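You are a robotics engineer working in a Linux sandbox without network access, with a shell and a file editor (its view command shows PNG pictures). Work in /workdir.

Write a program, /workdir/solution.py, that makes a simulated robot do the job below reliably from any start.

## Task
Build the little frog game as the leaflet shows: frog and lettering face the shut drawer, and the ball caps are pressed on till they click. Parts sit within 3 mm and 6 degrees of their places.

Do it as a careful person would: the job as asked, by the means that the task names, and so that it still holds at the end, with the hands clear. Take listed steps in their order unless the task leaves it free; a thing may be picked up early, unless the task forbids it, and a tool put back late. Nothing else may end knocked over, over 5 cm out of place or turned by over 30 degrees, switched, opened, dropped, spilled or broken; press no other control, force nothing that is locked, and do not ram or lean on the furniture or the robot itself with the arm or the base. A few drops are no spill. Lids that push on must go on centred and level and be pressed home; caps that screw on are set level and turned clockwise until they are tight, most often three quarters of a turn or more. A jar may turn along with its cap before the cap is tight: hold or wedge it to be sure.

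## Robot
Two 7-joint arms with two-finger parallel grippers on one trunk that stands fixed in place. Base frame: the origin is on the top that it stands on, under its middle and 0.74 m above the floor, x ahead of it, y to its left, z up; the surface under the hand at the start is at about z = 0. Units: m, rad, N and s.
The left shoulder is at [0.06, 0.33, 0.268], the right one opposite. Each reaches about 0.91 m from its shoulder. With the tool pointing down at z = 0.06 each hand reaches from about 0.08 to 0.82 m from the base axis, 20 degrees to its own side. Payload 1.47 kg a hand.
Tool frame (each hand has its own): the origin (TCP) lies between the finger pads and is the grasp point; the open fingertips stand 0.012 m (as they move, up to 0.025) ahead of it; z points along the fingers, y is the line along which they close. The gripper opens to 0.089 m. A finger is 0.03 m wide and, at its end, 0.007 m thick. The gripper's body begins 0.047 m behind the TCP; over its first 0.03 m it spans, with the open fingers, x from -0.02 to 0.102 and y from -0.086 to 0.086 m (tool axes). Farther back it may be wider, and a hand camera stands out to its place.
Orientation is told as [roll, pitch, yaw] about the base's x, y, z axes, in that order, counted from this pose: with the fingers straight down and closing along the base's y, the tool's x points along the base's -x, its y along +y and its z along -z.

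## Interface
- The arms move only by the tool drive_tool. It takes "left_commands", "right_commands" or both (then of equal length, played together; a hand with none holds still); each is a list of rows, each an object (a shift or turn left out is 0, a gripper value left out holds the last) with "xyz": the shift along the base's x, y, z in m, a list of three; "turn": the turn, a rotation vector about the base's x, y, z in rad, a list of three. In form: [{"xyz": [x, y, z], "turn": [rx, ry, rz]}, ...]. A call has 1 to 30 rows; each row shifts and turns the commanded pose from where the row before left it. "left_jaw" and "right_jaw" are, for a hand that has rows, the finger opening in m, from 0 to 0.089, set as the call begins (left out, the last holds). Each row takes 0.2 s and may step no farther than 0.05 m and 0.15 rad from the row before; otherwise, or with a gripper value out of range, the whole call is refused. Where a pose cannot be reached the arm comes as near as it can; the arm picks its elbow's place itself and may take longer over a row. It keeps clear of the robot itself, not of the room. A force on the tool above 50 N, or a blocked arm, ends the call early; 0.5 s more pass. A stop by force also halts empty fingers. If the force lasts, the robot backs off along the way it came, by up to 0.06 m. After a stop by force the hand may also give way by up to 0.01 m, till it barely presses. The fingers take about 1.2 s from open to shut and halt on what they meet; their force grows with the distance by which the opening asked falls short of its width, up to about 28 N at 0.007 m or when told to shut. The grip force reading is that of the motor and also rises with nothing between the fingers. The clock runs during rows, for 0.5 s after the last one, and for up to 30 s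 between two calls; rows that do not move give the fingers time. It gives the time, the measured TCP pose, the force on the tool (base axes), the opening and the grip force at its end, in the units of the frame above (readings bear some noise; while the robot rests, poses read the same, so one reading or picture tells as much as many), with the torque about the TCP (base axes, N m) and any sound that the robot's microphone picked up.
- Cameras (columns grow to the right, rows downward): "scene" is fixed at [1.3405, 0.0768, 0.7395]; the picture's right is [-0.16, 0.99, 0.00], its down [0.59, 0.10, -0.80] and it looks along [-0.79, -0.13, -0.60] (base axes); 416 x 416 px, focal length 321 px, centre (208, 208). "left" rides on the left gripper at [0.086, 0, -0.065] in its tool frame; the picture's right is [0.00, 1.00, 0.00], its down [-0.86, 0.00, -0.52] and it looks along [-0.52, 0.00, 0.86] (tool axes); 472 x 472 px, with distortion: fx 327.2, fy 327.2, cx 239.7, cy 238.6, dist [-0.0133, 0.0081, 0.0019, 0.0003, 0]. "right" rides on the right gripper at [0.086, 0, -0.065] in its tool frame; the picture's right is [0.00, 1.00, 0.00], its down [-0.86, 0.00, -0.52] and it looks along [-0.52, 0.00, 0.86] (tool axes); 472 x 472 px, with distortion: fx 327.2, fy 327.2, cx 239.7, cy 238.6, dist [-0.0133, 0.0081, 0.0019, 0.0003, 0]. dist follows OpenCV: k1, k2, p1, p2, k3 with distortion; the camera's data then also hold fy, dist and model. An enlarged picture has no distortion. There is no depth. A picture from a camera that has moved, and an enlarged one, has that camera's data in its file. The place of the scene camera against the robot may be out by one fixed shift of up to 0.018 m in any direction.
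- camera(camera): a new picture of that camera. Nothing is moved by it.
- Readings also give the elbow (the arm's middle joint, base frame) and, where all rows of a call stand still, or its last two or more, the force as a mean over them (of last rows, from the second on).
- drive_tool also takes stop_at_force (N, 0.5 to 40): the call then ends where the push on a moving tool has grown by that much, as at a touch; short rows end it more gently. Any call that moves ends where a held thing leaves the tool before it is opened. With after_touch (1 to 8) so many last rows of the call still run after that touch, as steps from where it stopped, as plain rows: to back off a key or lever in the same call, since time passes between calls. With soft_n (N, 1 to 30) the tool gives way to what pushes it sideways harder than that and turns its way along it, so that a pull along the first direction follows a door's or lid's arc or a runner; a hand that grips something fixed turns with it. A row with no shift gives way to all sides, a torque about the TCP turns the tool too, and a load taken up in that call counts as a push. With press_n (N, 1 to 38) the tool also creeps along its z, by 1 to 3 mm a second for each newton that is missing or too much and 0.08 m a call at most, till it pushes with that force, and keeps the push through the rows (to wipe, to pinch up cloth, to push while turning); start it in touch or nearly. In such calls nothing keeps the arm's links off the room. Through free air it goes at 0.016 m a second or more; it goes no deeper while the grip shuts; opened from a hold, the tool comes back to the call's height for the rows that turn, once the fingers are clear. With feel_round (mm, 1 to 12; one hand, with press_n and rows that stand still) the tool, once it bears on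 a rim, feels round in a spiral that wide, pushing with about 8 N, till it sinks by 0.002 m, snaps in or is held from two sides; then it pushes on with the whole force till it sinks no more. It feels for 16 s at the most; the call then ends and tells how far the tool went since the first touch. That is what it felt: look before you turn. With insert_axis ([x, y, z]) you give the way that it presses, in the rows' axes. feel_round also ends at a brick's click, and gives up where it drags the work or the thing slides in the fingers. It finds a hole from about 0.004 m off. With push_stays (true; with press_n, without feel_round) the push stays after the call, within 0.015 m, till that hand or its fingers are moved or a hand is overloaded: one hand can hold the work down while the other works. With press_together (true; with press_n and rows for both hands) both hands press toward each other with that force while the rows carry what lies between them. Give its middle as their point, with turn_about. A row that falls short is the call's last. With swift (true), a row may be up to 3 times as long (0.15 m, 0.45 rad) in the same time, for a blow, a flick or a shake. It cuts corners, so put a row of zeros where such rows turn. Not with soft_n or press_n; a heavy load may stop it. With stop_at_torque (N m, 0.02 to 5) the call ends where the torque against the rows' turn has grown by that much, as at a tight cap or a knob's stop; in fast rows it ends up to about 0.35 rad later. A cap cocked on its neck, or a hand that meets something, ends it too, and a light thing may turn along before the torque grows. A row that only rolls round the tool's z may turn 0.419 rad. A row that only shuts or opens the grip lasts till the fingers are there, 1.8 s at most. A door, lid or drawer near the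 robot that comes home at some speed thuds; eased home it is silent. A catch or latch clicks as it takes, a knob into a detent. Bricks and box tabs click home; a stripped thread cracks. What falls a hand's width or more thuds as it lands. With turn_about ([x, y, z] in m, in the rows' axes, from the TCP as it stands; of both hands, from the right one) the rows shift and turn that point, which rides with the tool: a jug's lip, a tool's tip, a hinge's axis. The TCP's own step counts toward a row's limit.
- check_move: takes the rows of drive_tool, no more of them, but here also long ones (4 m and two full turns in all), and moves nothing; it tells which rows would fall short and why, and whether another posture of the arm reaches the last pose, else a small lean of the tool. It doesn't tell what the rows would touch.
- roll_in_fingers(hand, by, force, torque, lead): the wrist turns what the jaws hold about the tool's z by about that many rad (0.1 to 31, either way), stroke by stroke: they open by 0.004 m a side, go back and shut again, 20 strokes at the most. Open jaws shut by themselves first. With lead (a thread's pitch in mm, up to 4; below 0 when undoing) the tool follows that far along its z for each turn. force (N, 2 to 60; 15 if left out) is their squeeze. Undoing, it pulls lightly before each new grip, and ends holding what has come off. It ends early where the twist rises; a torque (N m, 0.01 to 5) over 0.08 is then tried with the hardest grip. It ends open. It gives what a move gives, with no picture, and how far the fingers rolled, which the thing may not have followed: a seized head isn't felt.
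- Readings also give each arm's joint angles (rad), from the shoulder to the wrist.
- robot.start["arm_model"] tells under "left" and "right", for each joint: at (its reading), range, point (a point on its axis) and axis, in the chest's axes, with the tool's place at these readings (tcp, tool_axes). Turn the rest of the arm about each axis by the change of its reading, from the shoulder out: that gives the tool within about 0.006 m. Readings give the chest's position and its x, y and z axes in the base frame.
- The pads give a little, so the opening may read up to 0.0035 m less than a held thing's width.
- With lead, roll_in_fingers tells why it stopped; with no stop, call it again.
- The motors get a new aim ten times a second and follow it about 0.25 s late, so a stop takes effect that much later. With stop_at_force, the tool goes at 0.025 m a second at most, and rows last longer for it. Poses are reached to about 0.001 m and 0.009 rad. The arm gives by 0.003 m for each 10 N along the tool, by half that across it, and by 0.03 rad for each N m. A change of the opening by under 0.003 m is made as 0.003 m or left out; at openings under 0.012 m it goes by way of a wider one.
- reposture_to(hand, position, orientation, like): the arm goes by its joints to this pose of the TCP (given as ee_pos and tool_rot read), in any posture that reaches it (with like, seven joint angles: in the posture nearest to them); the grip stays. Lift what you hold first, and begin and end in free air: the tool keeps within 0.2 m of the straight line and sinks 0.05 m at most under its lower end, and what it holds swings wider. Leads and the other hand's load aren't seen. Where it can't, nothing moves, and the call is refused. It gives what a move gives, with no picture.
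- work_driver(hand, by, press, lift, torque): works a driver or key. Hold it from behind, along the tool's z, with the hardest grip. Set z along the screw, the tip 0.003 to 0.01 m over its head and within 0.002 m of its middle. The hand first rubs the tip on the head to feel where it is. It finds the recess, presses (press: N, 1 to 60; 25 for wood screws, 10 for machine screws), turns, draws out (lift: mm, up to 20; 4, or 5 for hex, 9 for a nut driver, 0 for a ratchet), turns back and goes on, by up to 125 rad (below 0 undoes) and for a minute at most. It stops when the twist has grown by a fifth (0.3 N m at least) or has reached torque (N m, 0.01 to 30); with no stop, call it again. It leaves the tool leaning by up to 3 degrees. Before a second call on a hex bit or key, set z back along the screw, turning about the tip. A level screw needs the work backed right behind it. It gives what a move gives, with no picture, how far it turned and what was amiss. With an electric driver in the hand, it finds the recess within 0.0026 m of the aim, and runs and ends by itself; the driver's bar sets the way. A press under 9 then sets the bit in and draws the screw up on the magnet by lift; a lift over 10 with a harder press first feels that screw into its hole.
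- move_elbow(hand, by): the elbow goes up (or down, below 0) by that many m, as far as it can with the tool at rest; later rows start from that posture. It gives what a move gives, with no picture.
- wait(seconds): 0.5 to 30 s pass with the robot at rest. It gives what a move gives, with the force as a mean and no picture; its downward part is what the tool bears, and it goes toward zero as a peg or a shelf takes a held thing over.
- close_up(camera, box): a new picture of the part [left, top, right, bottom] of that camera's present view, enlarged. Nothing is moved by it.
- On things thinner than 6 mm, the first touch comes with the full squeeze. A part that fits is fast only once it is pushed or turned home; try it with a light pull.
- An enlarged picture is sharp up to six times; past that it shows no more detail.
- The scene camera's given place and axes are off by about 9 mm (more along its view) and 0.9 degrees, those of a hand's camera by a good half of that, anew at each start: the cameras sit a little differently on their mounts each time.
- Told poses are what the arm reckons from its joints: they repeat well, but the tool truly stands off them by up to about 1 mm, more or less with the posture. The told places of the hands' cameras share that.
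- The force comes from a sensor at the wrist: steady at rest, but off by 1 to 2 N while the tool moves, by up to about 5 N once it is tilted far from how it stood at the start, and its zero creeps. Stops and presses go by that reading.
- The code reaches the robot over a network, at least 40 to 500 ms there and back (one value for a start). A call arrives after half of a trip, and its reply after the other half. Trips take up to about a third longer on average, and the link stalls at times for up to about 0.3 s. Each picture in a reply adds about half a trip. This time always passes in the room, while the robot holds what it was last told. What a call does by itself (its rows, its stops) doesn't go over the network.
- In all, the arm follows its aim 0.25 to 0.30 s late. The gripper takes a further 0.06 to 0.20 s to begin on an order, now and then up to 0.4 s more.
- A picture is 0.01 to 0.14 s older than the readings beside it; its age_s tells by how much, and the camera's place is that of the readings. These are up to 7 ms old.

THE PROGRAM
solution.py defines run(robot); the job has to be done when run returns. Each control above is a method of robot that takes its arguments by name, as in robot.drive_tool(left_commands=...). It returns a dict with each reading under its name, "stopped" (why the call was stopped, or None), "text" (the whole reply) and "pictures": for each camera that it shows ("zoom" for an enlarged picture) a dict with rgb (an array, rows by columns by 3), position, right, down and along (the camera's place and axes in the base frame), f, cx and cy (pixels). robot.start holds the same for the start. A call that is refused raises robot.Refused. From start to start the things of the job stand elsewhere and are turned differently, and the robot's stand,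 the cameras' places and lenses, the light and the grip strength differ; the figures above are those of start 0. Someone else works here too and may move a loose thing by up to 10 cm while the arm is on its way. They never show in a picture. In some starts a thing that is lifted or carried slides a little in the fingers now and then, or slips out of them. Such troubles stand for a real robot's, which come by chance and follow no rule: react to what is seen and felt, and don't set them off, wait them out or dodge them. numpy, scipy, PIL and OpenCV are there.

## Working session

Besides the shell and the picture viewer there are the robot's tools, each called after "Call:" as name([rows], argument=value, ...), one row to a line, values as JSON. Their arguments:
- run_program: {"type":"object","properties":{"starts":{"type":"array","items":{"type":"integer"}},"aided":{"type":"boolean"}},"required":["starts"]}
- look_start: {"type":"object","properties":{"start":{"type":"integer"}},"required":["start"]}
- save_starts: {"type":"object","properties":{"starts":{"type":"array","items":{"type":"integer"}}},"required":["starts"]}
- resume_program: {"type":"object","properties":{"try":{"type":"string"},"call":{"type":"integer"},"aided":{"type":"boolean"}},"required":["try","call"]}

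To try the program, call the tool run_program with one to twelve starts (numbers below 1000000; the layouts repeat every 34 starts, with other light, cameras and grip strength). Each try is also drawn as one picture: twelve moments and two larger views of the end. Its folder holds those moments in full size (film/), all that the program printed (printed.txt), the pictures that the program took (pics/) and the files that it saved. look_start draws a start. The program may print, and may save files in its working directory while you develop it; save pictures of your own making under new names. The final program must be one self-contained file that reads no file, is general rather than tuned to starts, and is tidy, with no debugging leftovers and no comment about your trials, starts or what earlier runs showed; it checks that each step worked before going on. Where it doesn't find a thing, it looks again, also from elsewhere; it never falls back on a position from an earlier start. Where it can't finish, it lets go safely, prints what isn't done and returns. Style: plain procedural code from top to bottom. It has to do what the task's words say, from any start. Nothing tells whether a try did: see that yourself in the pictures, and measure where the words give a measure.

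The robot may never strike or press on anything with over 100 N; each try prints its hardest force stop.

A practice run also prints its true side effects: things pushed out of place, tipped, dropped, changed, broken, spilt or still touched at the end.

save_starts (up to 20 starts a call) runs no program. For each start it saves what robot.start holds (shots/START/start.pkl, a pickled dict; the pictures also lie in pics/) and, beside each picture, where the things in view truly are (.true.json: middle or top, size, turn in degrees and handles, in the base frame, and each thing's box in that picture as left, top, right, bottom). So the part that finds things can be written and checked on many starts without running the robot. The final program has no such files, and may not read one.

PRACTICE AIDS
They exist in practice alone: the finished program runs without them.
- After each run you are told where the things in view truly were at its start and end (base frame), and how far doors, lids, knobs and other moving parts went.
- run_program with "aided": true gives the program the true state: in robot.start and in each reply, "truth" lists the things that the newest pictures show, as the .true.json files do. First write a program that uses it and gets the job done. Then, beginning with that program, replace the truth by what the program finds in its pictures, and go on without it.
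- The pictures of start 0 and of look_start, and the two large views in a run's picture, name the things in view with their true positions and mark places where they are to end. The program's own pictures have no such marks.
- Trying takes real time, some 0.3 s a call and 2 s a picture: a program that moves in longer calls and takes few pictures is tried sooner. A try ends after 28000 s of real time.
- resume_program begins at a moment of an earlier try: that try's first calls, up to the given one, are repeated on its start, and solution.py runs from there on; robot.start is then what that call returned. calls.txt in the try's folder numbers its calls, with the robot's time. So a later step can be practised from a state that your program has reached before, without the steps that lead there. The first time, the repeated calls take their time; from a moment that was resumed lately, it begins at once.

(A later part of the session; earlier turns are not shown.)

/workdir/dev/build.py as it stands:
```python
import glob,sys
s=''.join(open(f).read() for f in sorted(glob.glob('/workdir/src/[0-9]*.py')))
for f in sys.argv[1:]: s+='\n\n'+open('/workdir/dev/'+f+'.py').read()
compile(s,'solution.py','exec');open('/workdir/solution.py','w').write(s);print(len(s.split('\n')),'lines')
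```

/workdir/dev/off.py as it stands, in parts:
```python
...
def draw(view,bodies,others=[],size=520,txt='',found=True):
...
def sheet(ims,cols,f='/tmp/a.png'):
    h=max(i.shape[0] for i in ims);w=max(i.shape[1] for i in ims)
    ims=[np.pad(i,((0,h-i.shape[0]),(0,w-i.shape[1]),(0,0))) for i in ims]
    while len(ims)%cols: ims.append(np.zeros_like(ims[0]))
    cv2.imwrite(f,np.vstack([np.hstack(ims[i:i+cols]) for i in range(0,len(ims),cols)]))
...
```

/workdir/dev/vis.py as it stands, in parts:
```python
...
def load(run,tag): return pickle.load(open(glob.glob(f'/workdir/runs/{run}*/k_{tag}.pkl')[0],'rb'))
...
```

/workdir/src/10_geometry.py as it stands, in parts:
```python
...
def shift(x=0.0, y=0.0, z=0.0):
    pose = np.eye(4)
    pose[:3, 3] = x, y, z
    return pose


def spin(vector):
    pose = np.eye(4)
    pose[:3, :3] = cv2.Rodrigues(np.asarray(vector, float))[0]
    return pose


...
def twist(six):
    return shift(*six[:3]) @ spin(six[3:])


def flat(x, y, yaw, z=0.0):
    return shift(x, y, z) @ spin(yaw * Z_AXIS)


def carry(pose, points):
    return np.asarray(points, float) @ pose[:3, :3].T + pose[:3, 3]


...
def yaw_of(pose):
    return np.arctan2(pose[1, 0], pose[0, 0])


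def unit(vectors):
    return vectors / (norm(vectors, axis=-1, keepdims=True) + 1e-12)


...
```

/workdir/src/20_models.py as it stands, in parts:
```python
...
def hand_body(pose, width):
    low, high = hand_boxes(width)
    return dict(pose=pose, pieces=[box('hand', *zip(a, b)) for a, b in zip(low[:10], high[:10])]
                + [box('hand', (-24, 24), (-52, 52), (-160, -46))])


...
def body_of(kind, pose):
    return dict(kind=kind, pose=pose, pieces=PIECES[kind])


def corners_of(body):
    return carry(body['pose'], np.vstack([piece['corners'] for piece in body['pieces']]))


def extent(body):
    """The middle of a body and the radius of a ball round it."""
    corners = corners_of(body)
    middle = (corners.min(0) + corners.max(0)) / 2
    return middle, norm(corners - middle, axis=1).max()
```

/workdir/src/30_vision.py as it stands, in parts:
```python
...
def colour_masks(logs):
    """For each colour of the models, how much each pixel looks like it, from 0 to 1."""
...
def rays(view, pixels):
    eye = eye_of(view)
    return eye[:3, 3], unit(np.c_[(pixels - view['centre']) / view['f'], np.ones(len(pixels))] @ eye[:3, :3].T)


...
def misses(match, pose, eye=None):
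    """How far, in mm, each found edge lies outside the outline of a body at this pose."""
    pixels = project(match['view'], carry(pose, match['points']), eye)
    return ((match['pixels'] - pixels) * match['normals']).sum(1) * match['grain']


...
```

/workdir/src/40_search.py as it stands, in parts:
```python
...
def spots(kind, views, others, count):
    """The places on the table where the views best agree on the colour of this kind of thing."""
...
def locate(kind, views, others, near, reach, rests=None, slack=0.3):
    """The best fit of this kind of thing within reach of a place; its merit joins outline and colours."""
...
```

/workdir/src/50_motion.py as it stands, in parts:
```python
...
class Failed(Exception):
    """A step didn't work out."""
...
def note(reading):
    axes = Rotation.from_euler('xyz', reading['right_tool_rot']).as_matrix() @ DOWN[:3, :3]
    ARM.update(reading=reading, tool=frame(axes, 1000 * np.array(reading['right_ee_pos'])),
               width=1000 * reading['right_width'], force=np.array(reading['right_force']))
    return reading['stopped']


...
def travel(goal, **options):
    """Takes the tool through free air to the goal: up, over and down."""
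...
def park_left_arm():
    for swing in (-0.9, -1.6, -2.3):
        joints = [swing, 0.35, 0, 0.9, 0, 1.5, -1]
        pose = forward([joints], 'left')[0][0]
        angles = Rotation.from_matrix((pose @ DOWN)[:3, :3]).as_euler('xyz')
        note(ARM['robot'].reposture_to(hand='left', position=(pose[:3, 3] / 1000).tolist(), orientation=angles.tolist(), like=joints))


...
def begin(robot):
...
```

View /tmp/a.png

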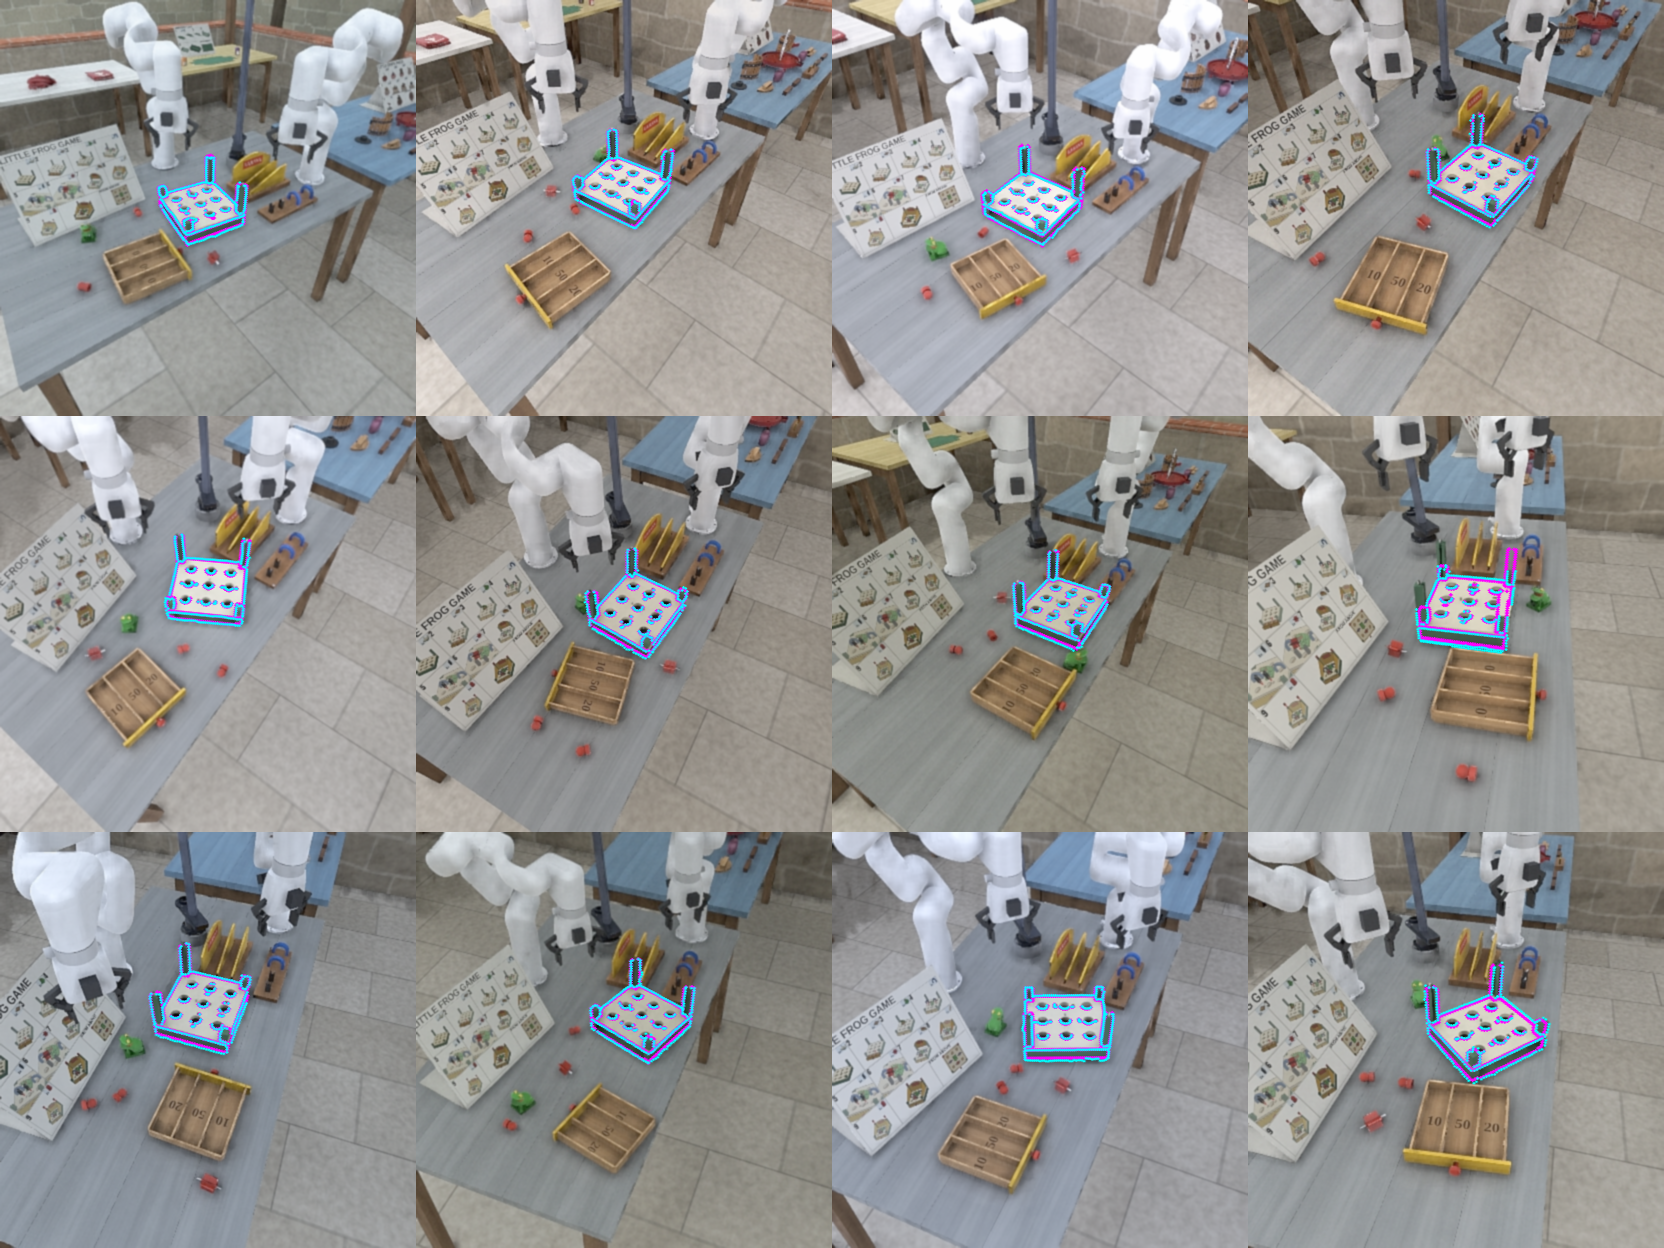

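```bash
cd /workdir; cat > src/60_survey.py <<'E'


# ---------------------------------------------------------------- surveying the table

FREE = (8, 8, 8, 0.02, 0.02, 0.05)


def others_than(*names):
    return [body for name, body in WORLD.items() if name not in names and name != ARM['held']]


def upright(x, y, z, heading):
    """The tool pointing down, with its camera looking along the heading."""
    return flat(x, y, heading, z) @ DOWN


def azimuth(place):
    return np.arctan2(*(place[:2] - ARM['shoulder'][:2])[::-1])


def calibrate(camera, fits, pose, leeway):
    """Finds how the camera truly sits from fits of the case in single views; gives the case's pose and the worst misfit."""
    matches = [body['matches'][0] for body in fits]
    mount = MOUNT[camera]
    priors = np.r_[[12 if camera == 'scene' else 5] * 3, [0.012] * 3, leeway, ([0.3] * 3 + [0.001] * 3) * len(fits)]

    def errors(values):
        sixes = (values * priors).reshape(-1, 6)
        eyes = [match['view']['told'] @ twist(slop) @ mount @ twist(sixes[0]) for match, slop in zip(matches, sixes[2:])]
        pixels = [misses(match, pose @ twist(sixes[1]), eye) / match['grain'] for match, eye in zip(matches, eyes)]
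        return np.concatenate([np.arcsinh(np.concatenate(pixels)), values])

    values = optimize.least_squares(errors, np.zeros(len(priors)), max_nfev=40).x
    sixes = (values * priors).reshape(-1, 6)
    MOUNT[camera] = mount @ twist(sixes[0])
    return pose @ twist(sixes[1]), abs(values[12:]).max()


def best_spot(kind, views, count, reach, slack=0.3):
    others = others_than()
    found = [locate(kind, views, others, spot, reach, slack=slack) for spot in spots(kind, views, others, count)]
    return max(found, key=lambda body: body['merit'], default=dict(merit=0))


def calibrate_hand(case):
    """Looks at the case from all round. Gives the views, or None if they don't agree on its place."""
    views, fits = [], []
    for turn, aside in ((60, 0), (180, 80), (180, -80), (300, 0)):
        heading = azimuth(case['pose'][:3, 3]) + turn * DEG
        travel(upright(*carry(flat(*case['pose'][:2, 3], heading), (-70, aside, 280)), heading), right_jaw=0.089)
        views.append(look())
        if not fits:
            case = locate('case', views, [], case['pose'][:3, 3], 160)
        fits.append(fit(case, views[-1:], [], 20, FREE))
        if fits[-1]['score'] < 0.7:
            return None
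    pose, misfit = calibrate('right', fits, case['pose'], (10, 10, 0.15, 0.0005, 0.0005, 0.05))
    if misfit > 5:
        MOUNT['right'] = np.eye(4)
        return None
    WORLD['case'] = body_of('case', flat(*pose[:2, 3], yaw_of(pose)))
    return views


def calibrate_scene():
    case = WORLD['case']
    for zoom in (1.8, 1.05):
        middle, radius = extent(case)
        view = look('scene', middle, zoom * radius)
        seen = case
        if zoom > 1.5:
            seen = locate('case', [view], [], middle, 80)
            seen['pose'] = flat(*seen['pose'][:2, 3], yaw_of(case['pose']))
        seen = fit(seen, [view], others_than('case'), 10, (20, 20, 20, 0.02, 0.02, 0.03))
        if seen['score'] > 0.5:
            calibrate('scene', [seen], case['pose'], [0.01] * 3 + [1e-4] * 3)


def stereo_points(views):
    """Places of the features that pairs of views share."""
    finder = cv2.SIFT_create(contrastThreshold=0.02)
    features = [finder.detectAndCompute(view['rgb'].mean(2).astype(np.uint8), None) for view in views]
    points = [np.zeros((0, 3))]
    for i, j in itertools.combinations(range(len(views)), 2):
        if min(len(features[i][0]), len(features[j][0])) < 2:
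            continue
        pairs = [a for a, b in cv2.BFMatcher().knnMatch(features[i][1], features[j][1], k=2) if a.distance < 0.8 * b.distance]
        first, one = rays(views[i], np.array([features[i][0][a.queryIdx].pt for a in pairs]).reshape(-1, 2))
        second, two = rays(views[j], np.array([features[j][0][a.trainIdx].pt for a in pairs]).reshape(-1, 2))
        across = np.cross(one, two)
        depth = (np.cross(second - first, two) * across).sum(1) / ((across ** 2).sum(1) + 1e-9)
        good = (abs(unit(across) @ (second - first)) < 2.5) & (norm(across, axis=1) > 0.12) & (depth > 100) & (depth < 900)
        points.append((first + one * depth[:, None])[good])
    return np.vstack(points)


def survey():
    park_left_arm()
    for _ in range(4):
        case = best_spot('case', [look('scene')], 3, 130)
        views = calibrate_hand(case) if case['merit'] > 0.4 else None
        if views:
            break
    else:
        raise Failed('the case was not found')
    for bearing, radius, turn in ((-5, 520, -115), (15, 400, -140), (15, 540, -30), (50, 480, 100)):
        travel(upright(*carry(flat(*ARM['shoulder'][:2], bearing * DEG), (radius, 0, 400)), (bearing + turn) * DEG))
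        views.append(look())
    calibrate_scene()
    look('scene')
    return views
E
cat > dev/hook.py <<'E'
# ---- development hooks
import pickle as _pickle, time as _time, glob as _glob, traceback as _tb
np.set_printoptions(precision=1, suppress=True, linewidth=200)
DEV = dict(calls=0, views=0, truth=None, quiet=False)
def six(T): return np.r_[T[:3,3], Rotation.from_matrix(T[:3,:3]).as_rotvec()/DEG]
_KIND={'game case':'case','score drawer':'drawer','frog':'frog','ball cap':'cap','mill wheel':'wheel','mill post':'post','bridge':'bridge','back board':'back','side board':'side','leaflet':'leaflet'}
def true_body(t):
    k=_KIND[t['name']];c=1000*np.array(t['centre']);T=flat(c[0],c[1],t['yaw']*DEG,c[2])
    if k=='leaflet': return body_of(k,flat(c[0],c[1],t['yaw']*DEG)@shift(0,-96.5,0))
    if k=='cap' and t['tilt']>45: T=T@spin(PI/2*Y_AXIS)
    co=corners_of(body_of(k,np.eye(4)));m=(co.min(0)+co.max(0))/2
    if k=='case': m[2]=88.5
    return body_of(k,T@shift(*-m))
class _Proxy:
    def __init__(s, robot): s._r = robot; s.start = robot.start; s.Refused = robot.Refused
    def __getattr__(s, name):
        f = getattr(s._r, name)
        def call(**kw):
            DEV['calls'] += 1
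            r = f(**kw)
            if r.get('truth'): DEV['truth'] = r['truth']
            if name in ('camera', 'close_up'): return r
            extra = [l for l in r['text'].split('\n') if l.split(':')[0] not in r and 'joints allow' not in l and l.strip()]
            opts = {k: (round(v, 4) if isinstance(v, float) else v) for k, v in kw.items() if 'commands' not in k and k not in ('position', 'orientation', 'like')}
            print('   #%d %.0fs %s' % (DEV['calls'], r['time_s'], name[:5]), len(kw.get('right_commands', [])), opts or '', 1000*np.array(r['right_ee_pos']), 'F', np.array(r['right_force']),
                  'w %.1f' % (1000*r['right_width']), 'j', np.array(r['right_joint angles'])[[2, 6]], r['stopped'] or '', extra or '')
            return r
        return call
_look = look
def look(camera='right', middle=None, radius=None):
    DEV['truth'] = None
    v = _look(camera, middle, radius); DEV['views'] += 1; v['n'] = DEV['views']
    _pickle.dump(dict(view={k: (x if k != 'rgb' else x.astype(np.float16)) for k, x in v.items() if k not in ('masks', 'hand')}, tool=ARM['tool'], width=ARM['width'], truth=DEV['truth'], grey=dict(GREY), mount=dict(MOUNT),
        world={k: (b['kind'], b['pose']) for k, b in WORLD.items()}, held=ARM['held'], hold=ARM['hold'], call=DEV['calls']), open('v_%03d.pkl' % DEV['views'], 'wb'))
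    print('   #%d view %d %s' % (DEV['calls'], DEV['views'], camera))
    return v
def _lean(b): return {k: x for k, x in b.items() if k not in ('matches', 'pieces')}
def save_state(tag, **more):
    print('=== STATE', tag, 'call', DEV['calls'])
    arm = {k: x for k, x in ARM.items() if k not in ('robot', 'reading')}
    _pickle.dump(dict(arm=arm, world={k: _lean(b) for k, b in WORLD.items()}, mount=MOUNT, grey=GREY, dev=dict(DEV), more=more), open('s_%s.pkl' % tag, 'wb'))
def load_state(robot, run, tag):
    s = _pickle.load(open(_glob.glob('/workdir/runs/%s*/s_%s.pkl' % (run, tag))[0], 'rb'))
    ARM.update(s['arm'], robot=robot); MOUNT.update(s['mount']); GREY.update(s['grey']); DEV.update(s['dev'])
    WORLD.clear(); WORLD.update({k: dict(b, pieces=PIECES[b['kind']]) for k, b in s['world'].items()})
    if robot is not None: note(robot.start)
    return s['more']
E
cat > dev/t.py <<'E'
def run(robot):
    begin(_Proxy(robot))
    _c=calibrate
    def calibrate2(*a):
        r=_c(*a);print('calib',a[0],six(r[0]),r[1],six(MOUNT[a[0]])*[1,1,1,17.45,17.45,17.45],[round(f['score'],2) for f in a[1]]);return r
    globals()['calibrate']=calibrate2
    survey()
    save_state('survey')
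E
cat >> dev/off.py <<'E'
def vload(run,n,state=False):
    d=pickle.load(open(glob.glob(f'/workdir/runs/{run}*/v_{n:03d}.pkl')[0],'rb'));v=d['view'];v['rgb']=v['rgb'].astype(np.float32)
    GREY.update(d['grey'])
    if state:
        MOUNT.update(d['mount']);WORLD.clear();WORLD.update({k:body_of(*b) for k,b in d['world'].items()});ARM.update(held=d['held'],hold=d['hold'],tool=d['tool'],width=d['width'])
    v['masks']=colour_masks(np.log(v['rgb']+4)-GREY[v['camera']]);v['hand']=hand_body(d['tool'],d['width']);v['d']=d
    return v
def sload(run,tag):
    s=pickle.load(open(glob.glob(f'/workdir/runs/{run}*/s_{tag}.pkl')[0],'rb'))
    ARM.update(s['arm']);MOUNT.update(s['mount']);GREY.update(s['grey']);WORLD.clear();WORLD.update({k:dict(b,pieces=PIECES[b['kind']]) for k,b in s['world'].items()});return s['more']
def nviews(run): return len(glob.glob(f'/workdir/runs/{run}*/v_*.pkl'))
E
python dev/build.py hook t
```

```text
963 lines
```

Call:
run_program(starts=[0], aided=true)

```text
start 0: the program ran to its end; ended at 65 s after 25 calls; force stops 0; side effects: none; picture: runs/018_start0/film.png
truly, at the start (base frame, m): game case middle [0.416, -0.094, 0.089], turned 38.0 degrees; back board middle [0.138, 0.074, 0.07], turned 135.0 degrees; side board middle [0.173, 0.11, 0.053], turned 135.0 degrees; side board middle [0.209, 0.145, 0.053], turned 135.0 degrees; frog middle [0.601, -0.443, 0.033], turned 111.0 degrees; mill post middle [0.368, 0.163, 0.03], turned 135.0 degrees; bridge middle [0.283, 0.247, 0.033], turned -135.0 degrees; mill post middle [0.332, 0.198, 0.03], turned 135.0 degrees; bridge middle [0.23, 0.301, 0.033], turned -135.0 degrees; mill wheel middle [0.632, -0.012, 0.015], turned -143.0 degrees; score drawer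 middle [0.693, -0.201, 0.019], turned -140.0 degrees; ball cap middle [0.454, -0.32, 0.013], turned 39.0 degrees; ball cap middle [0.808, -0.357, 0.013], turned -92.0 degrees; leaflet middle [0.452, -0.537, 0.133], turned 141.0 degrees
truly, at the end (base frame, m): game case middle [0.416, -0.094, 0.089], turned 38.0 degrees; back board middle [0.138, 0.074, 0.07], turned 135.0 degrees; side board middle [0.173, 0.11, 0.053], turned 135.0 degrees; side board middle [0.209, 0.145, 0.053], turned 135.0 degrees; frog middle [0.601, -0.443, 0.033], turned 111.0 degrees; mill post middle [0.368, 0.163, 0.03], turned 135.0 degrees; bridge middle [0.283, 0.247, 0.033], turned -135.0 degrees; mill post middle [0.332, 0.198, 0.03], turned 135.0 degrees; bridge middle [0.23, 0.301, 0.033], turned -135.0 degrees; mill wheel middle [0.632, -0.012, 0.015], turned -143.0 degrees; score drawer middle [0.693, -0.201, 0.019], turned -140.0 degrees; ball cap middle [0.454, -0.32, 0.013], turned 39.0 degrees; ball cap middle [0.808, -0.357, 0.013], turned -92.0 degrees
   #1 4s repos 0 {'hand': 'left'} [ 425.  -181.2  287.3] F [ 0.  -0.2  0.1] w 88.8 j [-0.7 -2.5]  
   #2 6s repos 0 {'hand': 'left'} [ 424.9 -181.1  287.3] F [-0.1  0.2  0.3] w 88.8 j [-0.7 -2.5]  
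   #3 8s repos 0 {'hand': 'left'} [ 425.  -181.1  287.1] F [ 0.  -0.2  0.4] w 88.8 j [-0.7 -2.5]  
   #4 view 1 scene
   #5 16s drive 30 {'right_jaw': 0.089} [ 425.2 -175.2  284.6] F [0.  0.1 0.2] w 88.8 j [-0.3 -0.3]  
   #6 22s drive 29 {'right_jaw': 0.089} [ 424.7 -169.7  281.1] F [ 0.  -0.4  0.3] w 88.8 j [-0.1  2. ]  
   #7 24s drive 1  [ 427.4 -171.8  280.2] F [-0.1  0.   0.4] w 88.8 j [-0.1  2. ]  
   #8 view 2 right
   #9 31s drive 27 {'right_jaw': 0.089} [ 514.2 -120.1  281. ] F [-0.1  0.   0.1] w 88.8 j [-0.1 -0.2]  
   #10 view 3 right
   #11 34s drive 5 {'right_jaw': 0.089} [425.5  11.6 279.4] F [ 0.3 -0.1  0.3] w 88.8 j [0.  0.2]  
   #12 view 4 right
   #13 41s drive 27 {'right_jaw': 0.089} [349.4 -64.1 278.9] F [-0.3  0.  -0.2] w 88.8 j [-0.1 -1.9]  
   #14 view 5 right
calib right [415.3 -92.1   0.1   0.    0.   38. ] 0.18914817686831845 [-1.2 -1.5  5.8  5.6 -4.3 -4.1] [np.float64(0.95), np.float64(0.89), np.float64(0.93), np.float64(0.89)]
   #15 45s drive 12  [ 578.7 -375.8  400.4] F [ 0.1  0.1 -0.1] w 88.8 j [-0.5 -1.2]  
   #16 view 6 right
   #17 48s drive 7  [ 446.2 -228.3  399.6] F [0.  0.  0.6] w 88.8 j [-0.3 -0.6]  
   #18 view 7 right
   #19 55s drive 25  [ 581.5 -191.6  399.6] F [-0.1 -0.2  0.3] w 88.8 j [-0.3 -2.7]  
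   #20 view 8 right
   #21 62s drive 26  [368.2  37.8 400.4] F [ 0.1 -0.2  0.1] w 88.8 j [-0.2  1.4]  
   #22 view 9 right
   #23 view 10 scene
calib scene [415.3 -92.1  -0.   -0.    0.   38. ] 0.07619228303427714 [  9.9  -2.6   2.2   2.    1.4 -11. ] [np.float64(0.97)]
   #24 view 11 scene
calib scene [415.3 -92.1  -0.   -0.    0.   38. ] 0.007141289489744118 [  8.9  -3.7   0.1   1.    2.3 -10.9] [np.float64(0.93)]
   #25 view 12 scene
=== STATE survey call 25
```

```bash
cd /workdir; python - <<'E'
p='/workdir/dev/hook.py';s=open(p).read()
s=s.replace("DEV = dict(","""_print = print
def print(*a):
    with open('log.txt', 'a') as f: _print(*a, file=f)
DEV = dict(""",1)
open(p,'w').write(s)
E
python dev/build.py hook t; cat > dev/views.py <<'E'
exec(open('/workdir/dev/off.py').read())
# views.py RUN cols size n n n ... (a-b ranges) : saved views with the world model of that moment drawn if size ends in m
run=sys.argv[1];cols=int(sys.argv[2]);model=sys.argv[3].endswith('m');size=int(sys.argv[3].rstrip('m'));ns=[]
for a in sys.argv[4:]: ns+=list(range(int(a.split('-')[0]),int(a.split('-')[-1])+1))
ims=[]
for n in ns:
    v=vload(run,n,True);bs=[]
    if model:
        bs=[b for k,b in WORLD.items() if k!=ARM['held'] and k!='robot']
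        if ARM['held']: bs.append(dict(WORLD[ARM['held']],pose=ARM['tool']@ARM['hold']))
    ims.append(draw(v,bs,size=size,txt='%d #%d'%(n,v['d']['call'])))
sheet(ims,cols)
E
python dev/views.py 018 4 470 1-12
```

```text
966 lines
```

View /tmp/a.png

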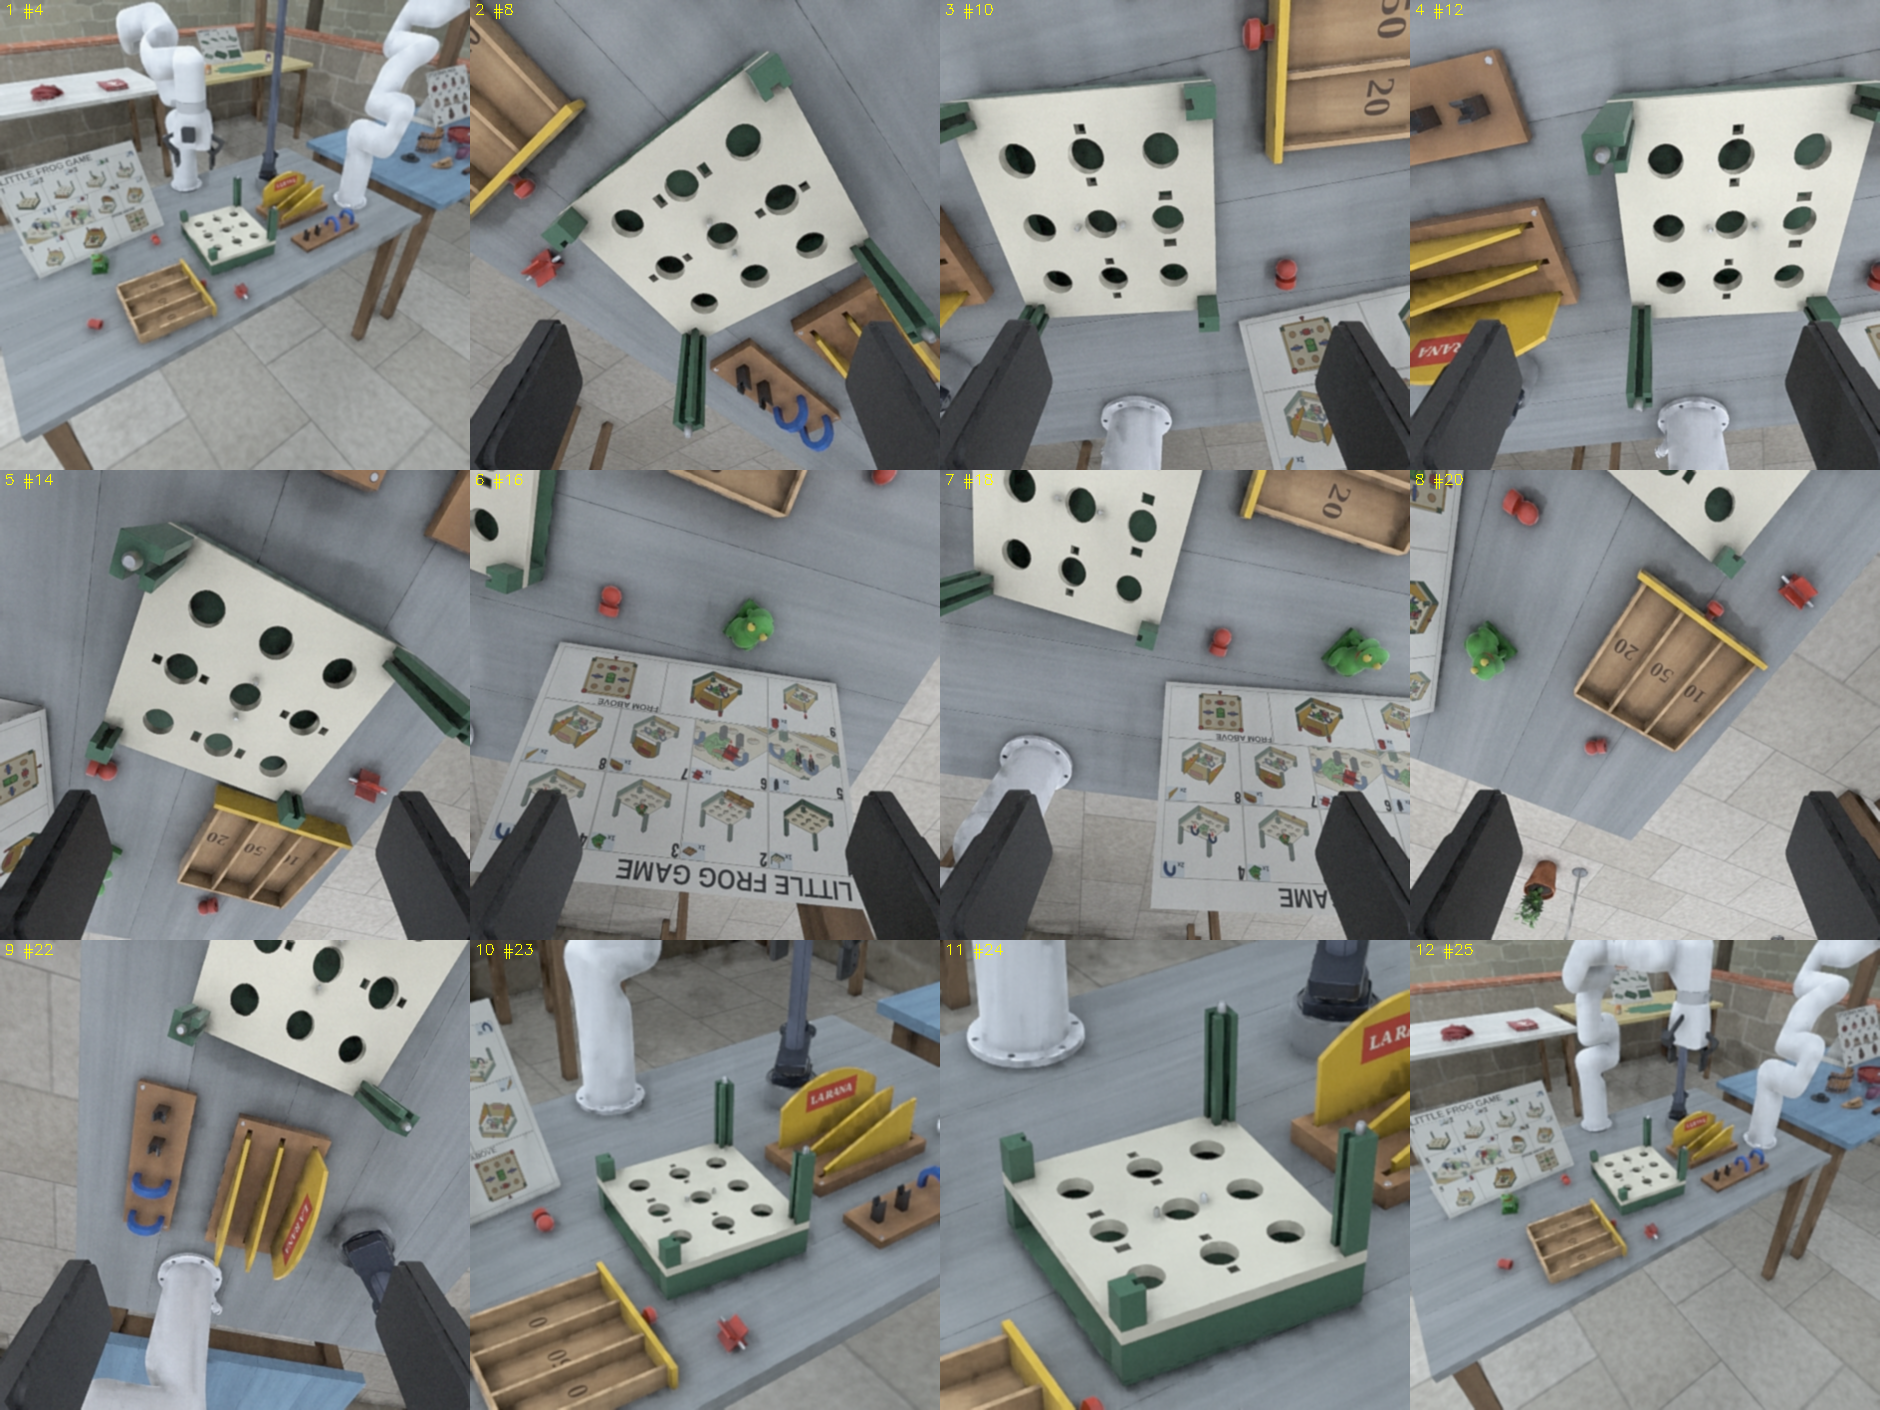

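Call:
run_program(starts=[1,2,3,5,7,8,10,11], aided=true)

```text
start 1: the program ran to its end; ended at 58 s after 26 calls; force stops 0; side effects: none; picture: runs/019_start1/film.png
truly, at the start (base frame, m): game case middle [0.444, -0.063, 0.089], turned 51.0 degrees; back board middle [0.138, 0.074, 0.07], turned 135.0 degrees; side board middle [0.173, 0.11, 0.053], turned 135.0 degrees; side board middle [0.209, 0.145, 0.053], turned 135.0 degrees; frog middle [0.23, -0.122, 0.033], turned 142.0 degrees; mill post middle [0.368, 0.163, 0.03], turned 135.0 degrees; bridge middle [0.283, 0.247, 0.033], turned -135.0 degrees; mill post middle [0.332, 0.198, 0.03], turned 135.0 degrees; bridge middle [0.23, 0.301, 0.033], turned -135.0 degrees; mill wheel middle [0.416, -0.309, 0.015], turned 78.0 degrees; score drawer middle [0.768, -0.271, 0.019], turned 37.0 degrees; ball cap middle [0.618, -0.364, 0.013], turned 1.0 degrees; ball cap middle [0.513, -0.225, 0.013], turned 21.0 degrees; leaflet middle [0.37, -0.519, 0.133], turned 140.0 degrees
truly, at the end (base frame, m): game case middle [0.444, -0.063, 0.089], turned 51.0 degrees; back board middle [0.138, 0.074, 0.07], turned 135.0 degrees; side board middle [0.173, 0.11, 0.053], turned 135.0 degrees; side board middle [0.209, 0.145, 0.053], turned 135.0 degrees; frog middle [0.23, -0.122, 0.033], turned 142.0 degrees; mill post middle [0.368, 0.163, 0.03], turned 135.0 degrees; bridge middle [0.283, 0.247, 0.033], turned -135.0 degrees; mill post middle [0.332, 0.198, 0.03], turned 135.0 degrees; bridge middle [0.23, 0.301, 0.033], turned -135.0 degrees; mill wheel middle [0.416, -0.309, 0.015], turned 78.0 degrees; score drawer middle [0.768, -0.271, 0.019], turned 37.0 degrees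; ball cap middle [0.618, -0.364, 0.013], turned 1.0 degrees; ball cap middle [0.513, -0.225, 0.013], turned 21.0 degrees

start 2: the program ran to its end; ended at 62 s after 26 calls; force stops 0; side effects: none; picture: runs/019_start2/film.png
truly, at the start (base frame, m): game case middle [0.388, -0.096, 0.089], turned 50.0 degrees; back board middle [0.138, 0.074, 0.07], turned 135.0 degrees; side board middle [0.173, 0.11, 0.053], turned 135.0 degrees; side board middle [0.209, 0.145, 0.053], turned 135.0 degrees; frog middle [0.569, -0.401, 0.033], turned 25.0 degrees; mill post middle [0.368, 0.163, 0.03], turned 135.0 degrees; bridge middle [0.283, 0.247, 0.033], turned -135.0 degrees; mill post middle [0.332, 0.198, 0.03], turned 135.0 degrees; bridge middle [0.23, 0.301, 0.033], turned -135.0 degrees; mill wheel middle [0.613, 0.016, 0.015], turned 116.0 degrees; score drawer middle [0.689, -0.212, 0.019], turned 122.0 degrees; ball cap middle [0.733, -0.41, 0.013], turned 25.0 degrees; ball cap middle [0.49, -0.259, 0.013], turned 148.0 degrees; leaflet middle [0.373, -0.52, 0.133], turned 129.0 degrees
truly, at the end (base frame, m): game case middle [0.388, -0.096, 0.089], turned 50.0 degrees; back board middle [0.138, 0.074, 0.07], turned 135.0 degrees; side board middle [0.173, 0.11, 0.053], turned 135.0 degrees; side board middle [0.209, 0.145, 0.053], turned 135.0 degrees; frog middle [0.569, -0.401, 0.033], turned 25.0 degrees; mill post middle [0.368, 0.163, 0.03], turned 135.0 degrees; bridge middle [0.283, 0.247, 0.033], turned -135.0 degrees; mill post middle [0.332, 0.198, 0.03], turned 135.0 degrees; bridge middle [0.23, 0.301, 0.033], turned -135.0 degrees; mill wheel middle [0.613, 0.016, 0.015], turned 116.0 degrees; score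 drawer middle [0.689, -0.212, 0.019], turned 122.0 degrees; ball cap middle [0.733, -0.41, 0.013], turned 25.0 degrees; ball cap middle [0.49, -0.259, 0.013], turned 148.0 degrees

start 3: the program ran to its end; ended at 68 s after 26 calls; force stops 0; side effects: none; picture: runs/019_start3/film.png
truly, at the start (base frame, m): game case middle [0.493, 0.005, 0.089], turned 130.0 degrees; back board middle [0.138, 0.074, 0.07], turned 135.0 degrees; side board middle [0.173, 0.11, 0.053], turned 135.0 degrees; side board middle [0.209, 0.145, 0.053], turned 135.0 degrees; frog middle [0.307, -0.091, 0.033], turned -71.0 degrees; mill post middle [0.368, 0.163, 0.03], turned 135.0 degrees; bridge middle [0.283, 0.247, 0.033], turned -135.0 degrees; mill post middle [0.332, 0.198, 0.03], turned 135.0 degrees; bridge middle [0.23, 0.301, 0.033], turned -135.0 degrees; mill wheel middle [0.604, -0.194, 0.015], turned 32.0 degrees; score drawer middle [0.784, -0.293, 0.019], turned 60.0 degrees; ball cap middle [0.397, -0.187, 0.013], turned -111.0 degrees; ball cap middle [0.664, -0.473, 0.013], turned 129.0 degrees; leaflet middle [0.431, -0.464, 0.133], turned 138.0 degrees
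truly, at the end (base frame, m): game case middle [0.493, 0.005, 0.089], turned 130.0 degrees; back board middle [0.138, 0.074, 0.07], turned 135.0 degrees; side board middle [0.173, 0.11, 0.053], turned 135.0 degrees; side board middle [0.209, 0.145, 0.053], turned 135.0 degrees; frog middle [0.307, -0.091, 0.033], turned -71.0 degrees; mill post middle [0.368, 0.163, 0.03], turned 135.0 degrees; bridge middle [0.283, 0.247, 0.033], turned -135.0 degrees; mill post middle [0.332, 0.198, 0.03], turned 135.0 degrees; bridge middle [0.23, 0.301, 0.033], turned -135.0 degrees; mill wheel middle [0.604, -0.194, 0.015], turned 32.0 degrees; score drawer middle [0.784, -0.293, 0.019], turned 60.0 degrees; ball cap middle [0.397, -0.187, 0.013], turned -111.0 degrees; ball cap middle [0.664, -0.473, 0.013], turned 129.0 degrees

start 5: the program ran to its end; ended at 64 s after 25 calls; force stops 0; side effects: none; picture: runs/019_start5/film.png
truly, at the start (base frame, m): game case middle [0.442, -0.063, 0.089], turned 130.0 degrees; back board middle [0.138, 0.074, 0.07], turned 135.0 degrees; side board middle [0.173, 0.11, 0.053], turned 135.0 degrees; side board middle [0.209, 0.145, 0.053], turned 135.0 degrees; frog middle [0.348, -0.223, 0.033], turned 28.0 degrees; mill post middle [0.368, 0.163, 0.03], turned 135.0 degrees; bridge middle [0.283, 0.247, 0.033], turned -135.0 degrees; mill post middle [0.332, 0.198, 0.03], turned 135.0 degrees; bridge middle [0.23, 0.301, 0.033], turned -135.0 degrees; mill wheel middle [0.654, -0.03, 0.015], turned -122.0 degrees; score drawer middle [0.636, -0.275, 0.019], turned -32.0 degrees; ball cap middle [0.716, -0.439, 0.013], turned -31.0 degrees; ball cap middle [0.822, -0.333, 0.013], turned -93.0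 degrees; leaflet middle [0.472, -0.532, 0.133], turned 130.0 degrees
truly, at the end (base frame, m): game case middle [0.442, -0.063, 0.089], turned 130.0 degrees; back board middle [0.138, 0.074, 0.07], turned 135.0 degrees; side board middle [0.173, 0.11, 0.053], turned 135.0 degrees; side board middle [0.209, 0.145, 0.053], turned 135.0 degrees; frog middle [0.348, -0.223, 0.033], turned 28.0 degrees; mill post middle [0.368, 0.163, 0.03], turned 135.0 degrees; bridge middle [0.283, 0.247, 0.033], turned -135.0 degrees; mill post middle [0.332, 0.198, 0.03], turned 135.0 degrees; bridge middle [0.23, 0.301, 0.033], turned -135.0 degrees; mill wheel middle [0.654, -0.03, 0.015], turned -122.0 degrees; score drawer middle [0.636, -0.275, 0.019], turned -32.0 degrees; ball cap middle [0.716, -0.439, 0.013], turned -31.0 degrees; ball cap middle [0.822, -0.333, 0.013], turned -93.0 degrees

start 7: the program ran to its end; ended at 61 s after 25 calls; force stops 0; side effects: none; picture: runs/019_start7/film.png
truly, at the start (base frame, m): game case middle [0.428, -0.102, 0.089], turned 135.0 degrees; back board middle [0.138, 0.074, 0.07], turned 135.0 degrees; side board middle [0.173, 0.11, 0.053], turned 135.0 degrees; side board middle [0.209, 0.145, 0.053], turned 135.0 degrees; frog middle [0.49, 0.091, 0.033], turned 10.0 degrees; mill post middle [0.368, 0.163, 0.03], turned 135.0 degrees; bridge middle [0.283, 0.247, 0.033], turned -135.0 degrees; mill post middle [0.332, 0.198, 0.03], turned 135.0 degrees; bridge middle [0.23, 0.301, 0.033], turned -135.0 degrees; mill wheel middle [0.441, -0.333, 0.015], turned 32.0 degrees; score drawer middle [0.68, -0.219, 0.019], turned 135.0 degrees; ball cap middle [0.559, -0.413, 0.013], turned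 81.0 degrees; ball cap middle [0.808, -0.377, 0.013], turned -138.0 degrees; leaflet middle [0.372, -0.52, 0.133], turned 128.0 degrees
truly, at the end (base frame, m): game case middle [0.428, -0.102, 0.089], turned 135.0 degrees; back board middle [0.138, 0.074, 0.07], turned 135.0 degrees; side board middle [0.173, 0.11, 0.053], turned 135.0 degrees; side board middle [0.209, 0.145, 0.053], turned 135.0 degrees; frog middle [0.49, 0.091, 0.033], turned 10.0 degrees; mill post middle [0.368, 0.163, 0.03], turned 135.0 degrees; bridge middle [0.283, 0.247, 0.033], turned -135.0 degrees; mill post middle [0.332, 0.198, 0.03], turned 135.0 degrees; bridge middle [0.23, 0.301, 0.033], turned -135.0 degrees; mill wheel middle [0.441, -0.333, 0.015], turned 32.0 degrees; score drawer middle [0.68, -0.219, 0.019], turned 135.0 degrees; ball cap middle [0.559, -0.413, 0.013], turned 81.0 degrees; ball cap middle [0.808, -0.377, 0.013], turned -138.0 degrees

start 8: the program ran to its end; ended at 48 s after 24 calls; force stops 0; side effects: none; picture: runs/019_start8/film.png
truly, at the start (base frame, m): game case middle [0.361, -0.135, 0.089], turned 135.0 degrees; back board middle [0.138, 0.004, 0.07], turned 135.0 degrees; side board middle [0.173, 0.039, 0.053], turned 135.0 degrees; side board middle [0.209, 0.074, 0.053], turned 135.0 degrees; frog middle [0.389, -0.379, 0.033], turned -7.0 degrees; mill post middle [0.368, 0.092, 0.03], turned 135.0 degrees; bridge middle [0.283, 0.177, 0.033], turned -135.0 degrees; mill post middle [0.332, 0.127, 0.03], turned 135.0 degrees; bridge middle [0.23, 0.23, 0.033], turned -135.0 degrees; mill wheel middle [0.827, -0.349, 0.015], turned 40.0 degrees; score drawer middle [0.645, -0.283, 0.019], turned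 -136.0 degrees; ball cap middle [0.51, -0.538, 0.013], turned 79.0 degrees; ball cap middle [0.52, -0.458, 0.013], turned 112.0 degrees; leaflet middle [0.346, -0.572, 0.133], turned 136.0 degrees
truly, at the end (base frame, m): game case middle [0.361, -0.135, 0.089], turned 135.0 degrees; back board middle [0.138, 0.004, 0.07], turned 135.0 degrees; side board middle [0.173, 0.039, 0.053], turned 135.0 degrees; side board middle [0.209, 0.074, 0.053], turned 135.0 degrees; frog middle [0.389, -0.379, 0.033], turned -7.0 degrees; mill post middle [0.368, 0.092, 0.03], turned 135.0 degrees; bridge middle [0.283, 0.177, 0.033], turned -135.0 degrees; mill post middle [0.332, 0.127, 0.03], turned 135.0 degrees; bridge middle [0.23, 0.23, 0.033], turned -135.0 degrees; mill wheel middle [0.827, -0.349, 0.015], turned 40.0 degrees; score drawer middle [0.645, -0.283, 0.019], turned -136.0 degrees; ball cap middle [0.51, -0.538, 0.013], turned 79.0 degrees; ball cap middle [0.52, -0.458, 0.013], turned 112.0 degrees

start 10: the program ran to its end; ended at 65 s after 24 calls; force stops 0; side effects: none; picture: runs/019_start10/film.png
truly, at the start (base frame, m): game case middle [0.441, -0.046, 0.089], turned -111.0 degrees; back board middle [0.138, 0.074, 0.07], turned 135.0 degrees; side board middle [0.173, 0.11, 0.053], turned 135.0 degrees; side board middle [0.209, 0.145, 0.053], turned 135.0 degrees; frog middle [0.342, -0.234, 0.033], turned -140.0 degrees; mill post middle [0.368, 0.163, 0.03], turned 135.0 degrees; bridge middle [0.283, 0.247, 0.033], turned -135.0 degrees; mill post middle [0.332, 0.198, 0.03], turned 135.0 degrees; bridge middle [0.23, 0.301, 0.033], turned -135.0 degrees; mill wheel middle [0.633, -0.14, 0.015], turned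 -149.0 degrees; score drawer middle [0.738, -0.361, 0.019], turned 136.0 degrees; ball cap middle [0.581, -0.293, 0.013], turned 6.0 degrees; ball cap middle [0.527, -0.235, 0.013], turned -101.0 degrees
truly, at the end (base frame, m): game case middle [0.441, -0.046, 0.089], turned -111.0 degrees; back board middle [0.138, 0.074, 0.07], turned 135.0 degrees; side board middle [0.173, 0.11, 0.053], turned 135.0 degrees; side board middle [0.209, 0.145, 0.053], turned 135.0 degrees; frog middle [0.342, -0.234, 0.033], turned -140.0 degrees; mill post middle [0.368, 0.163, 0.03], turned 135.0 degrees; bridge middle [0.283, 0.247, 0.033], turned -135.0 degrees; mill post middle [0.332, 0.198, 0.03], turned 135.0 degrees; bridge middle [0.23, 0.301, 0.033], turned -135.0 degrees; mill wheel middle [0.633, -0.14, 0.015], turned -149.0 degrees; score drawer middle [0.738, -0.361, 0.019], turned 136.0 degrees; ball cap middle [0.581, -0.293, 0.013], turned 6.0 degrees; ball cap middle [0.527, -0.235, 0.013], turned -101.0 degrees

start 11: the program ran to its end; ended at 69 s after 26 calls; force stops 0; side effects: none; picture: runs/019_start11/film.png
truly, at the start (base frame, m): game case middle [0.506, -0.077, 0.089], turned 92.0 degrees; back board middle [0.138, 0.074, 0.07], turned 135.0 degrees; side board middle [0.173, 0.11, 0.053], turned 135.0 degrees; side board middle [0.209, 0.145, 0.053], turned 135.0 degrees; frog middle [0.242, -0.149, 0.033], turned -101.0 degrees; mill post middle [0.368, 0.163, 0.03], turned 135.0 degrees; bridge middle [0.283, 0.247, 0.033], turned -135.0 degrees; mill post middle [0.332, 0.198, 0.03], turned 135.0 degrees; bridge middle [0.23, 0.301, 0.033], turned -135.0 degrees; mill wheel middle [0.608, -0.448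, 0.015], turned -85.0 degrees; score drawer middle [0.724, -0.287, 0.019], turned 51.0 degrees; ball cap middle [0.472, -0.411, 0.013], turned -117.0 degrees; ball cap middle [0.54, -0.336, 0.013], turned -135.0 degrees; leaflet middle [0.399, -0.539, 0.133], turned 135.0 degrees
truly, at the end (base frame, m): game case middle [0.506, -0.077, 0.089], turned 92.0 degrees; back board middle [0.138, 0.074, 0.07], turned 135.0 degrees; side board middle [0.173, 0.11, 0.053], turned 135.0 degrees; side board middle [0.209, 0.145, 0.053], turned 135.0 degrees; frog middle [0.242, -0.149, 0.033], turned -101.0 degrees; mill post middle [0.368, 0.163, 0.03], turned 135.0 degrees; bridge middle [0.283, 0.247, 0.033], turned -135.0 degrees; mill post middle [0.332, 0.198, 0.03], turned 135.0 degrees; bridge middle [0.23, 0.301, 0.033], turned -135.0 degrees; mill wheel middle [0.608, -0.448, 0.015], turned -85.0 degrees; score drawer middle [0.724, -0.287, 0.019], turned 51.0 degrees; ball cap middle [0.472, -0.411, 0.013], turned -117.0 degrees; ball cap middle [0.54, -0.336, 0.013], turned -135.0 degrees
```

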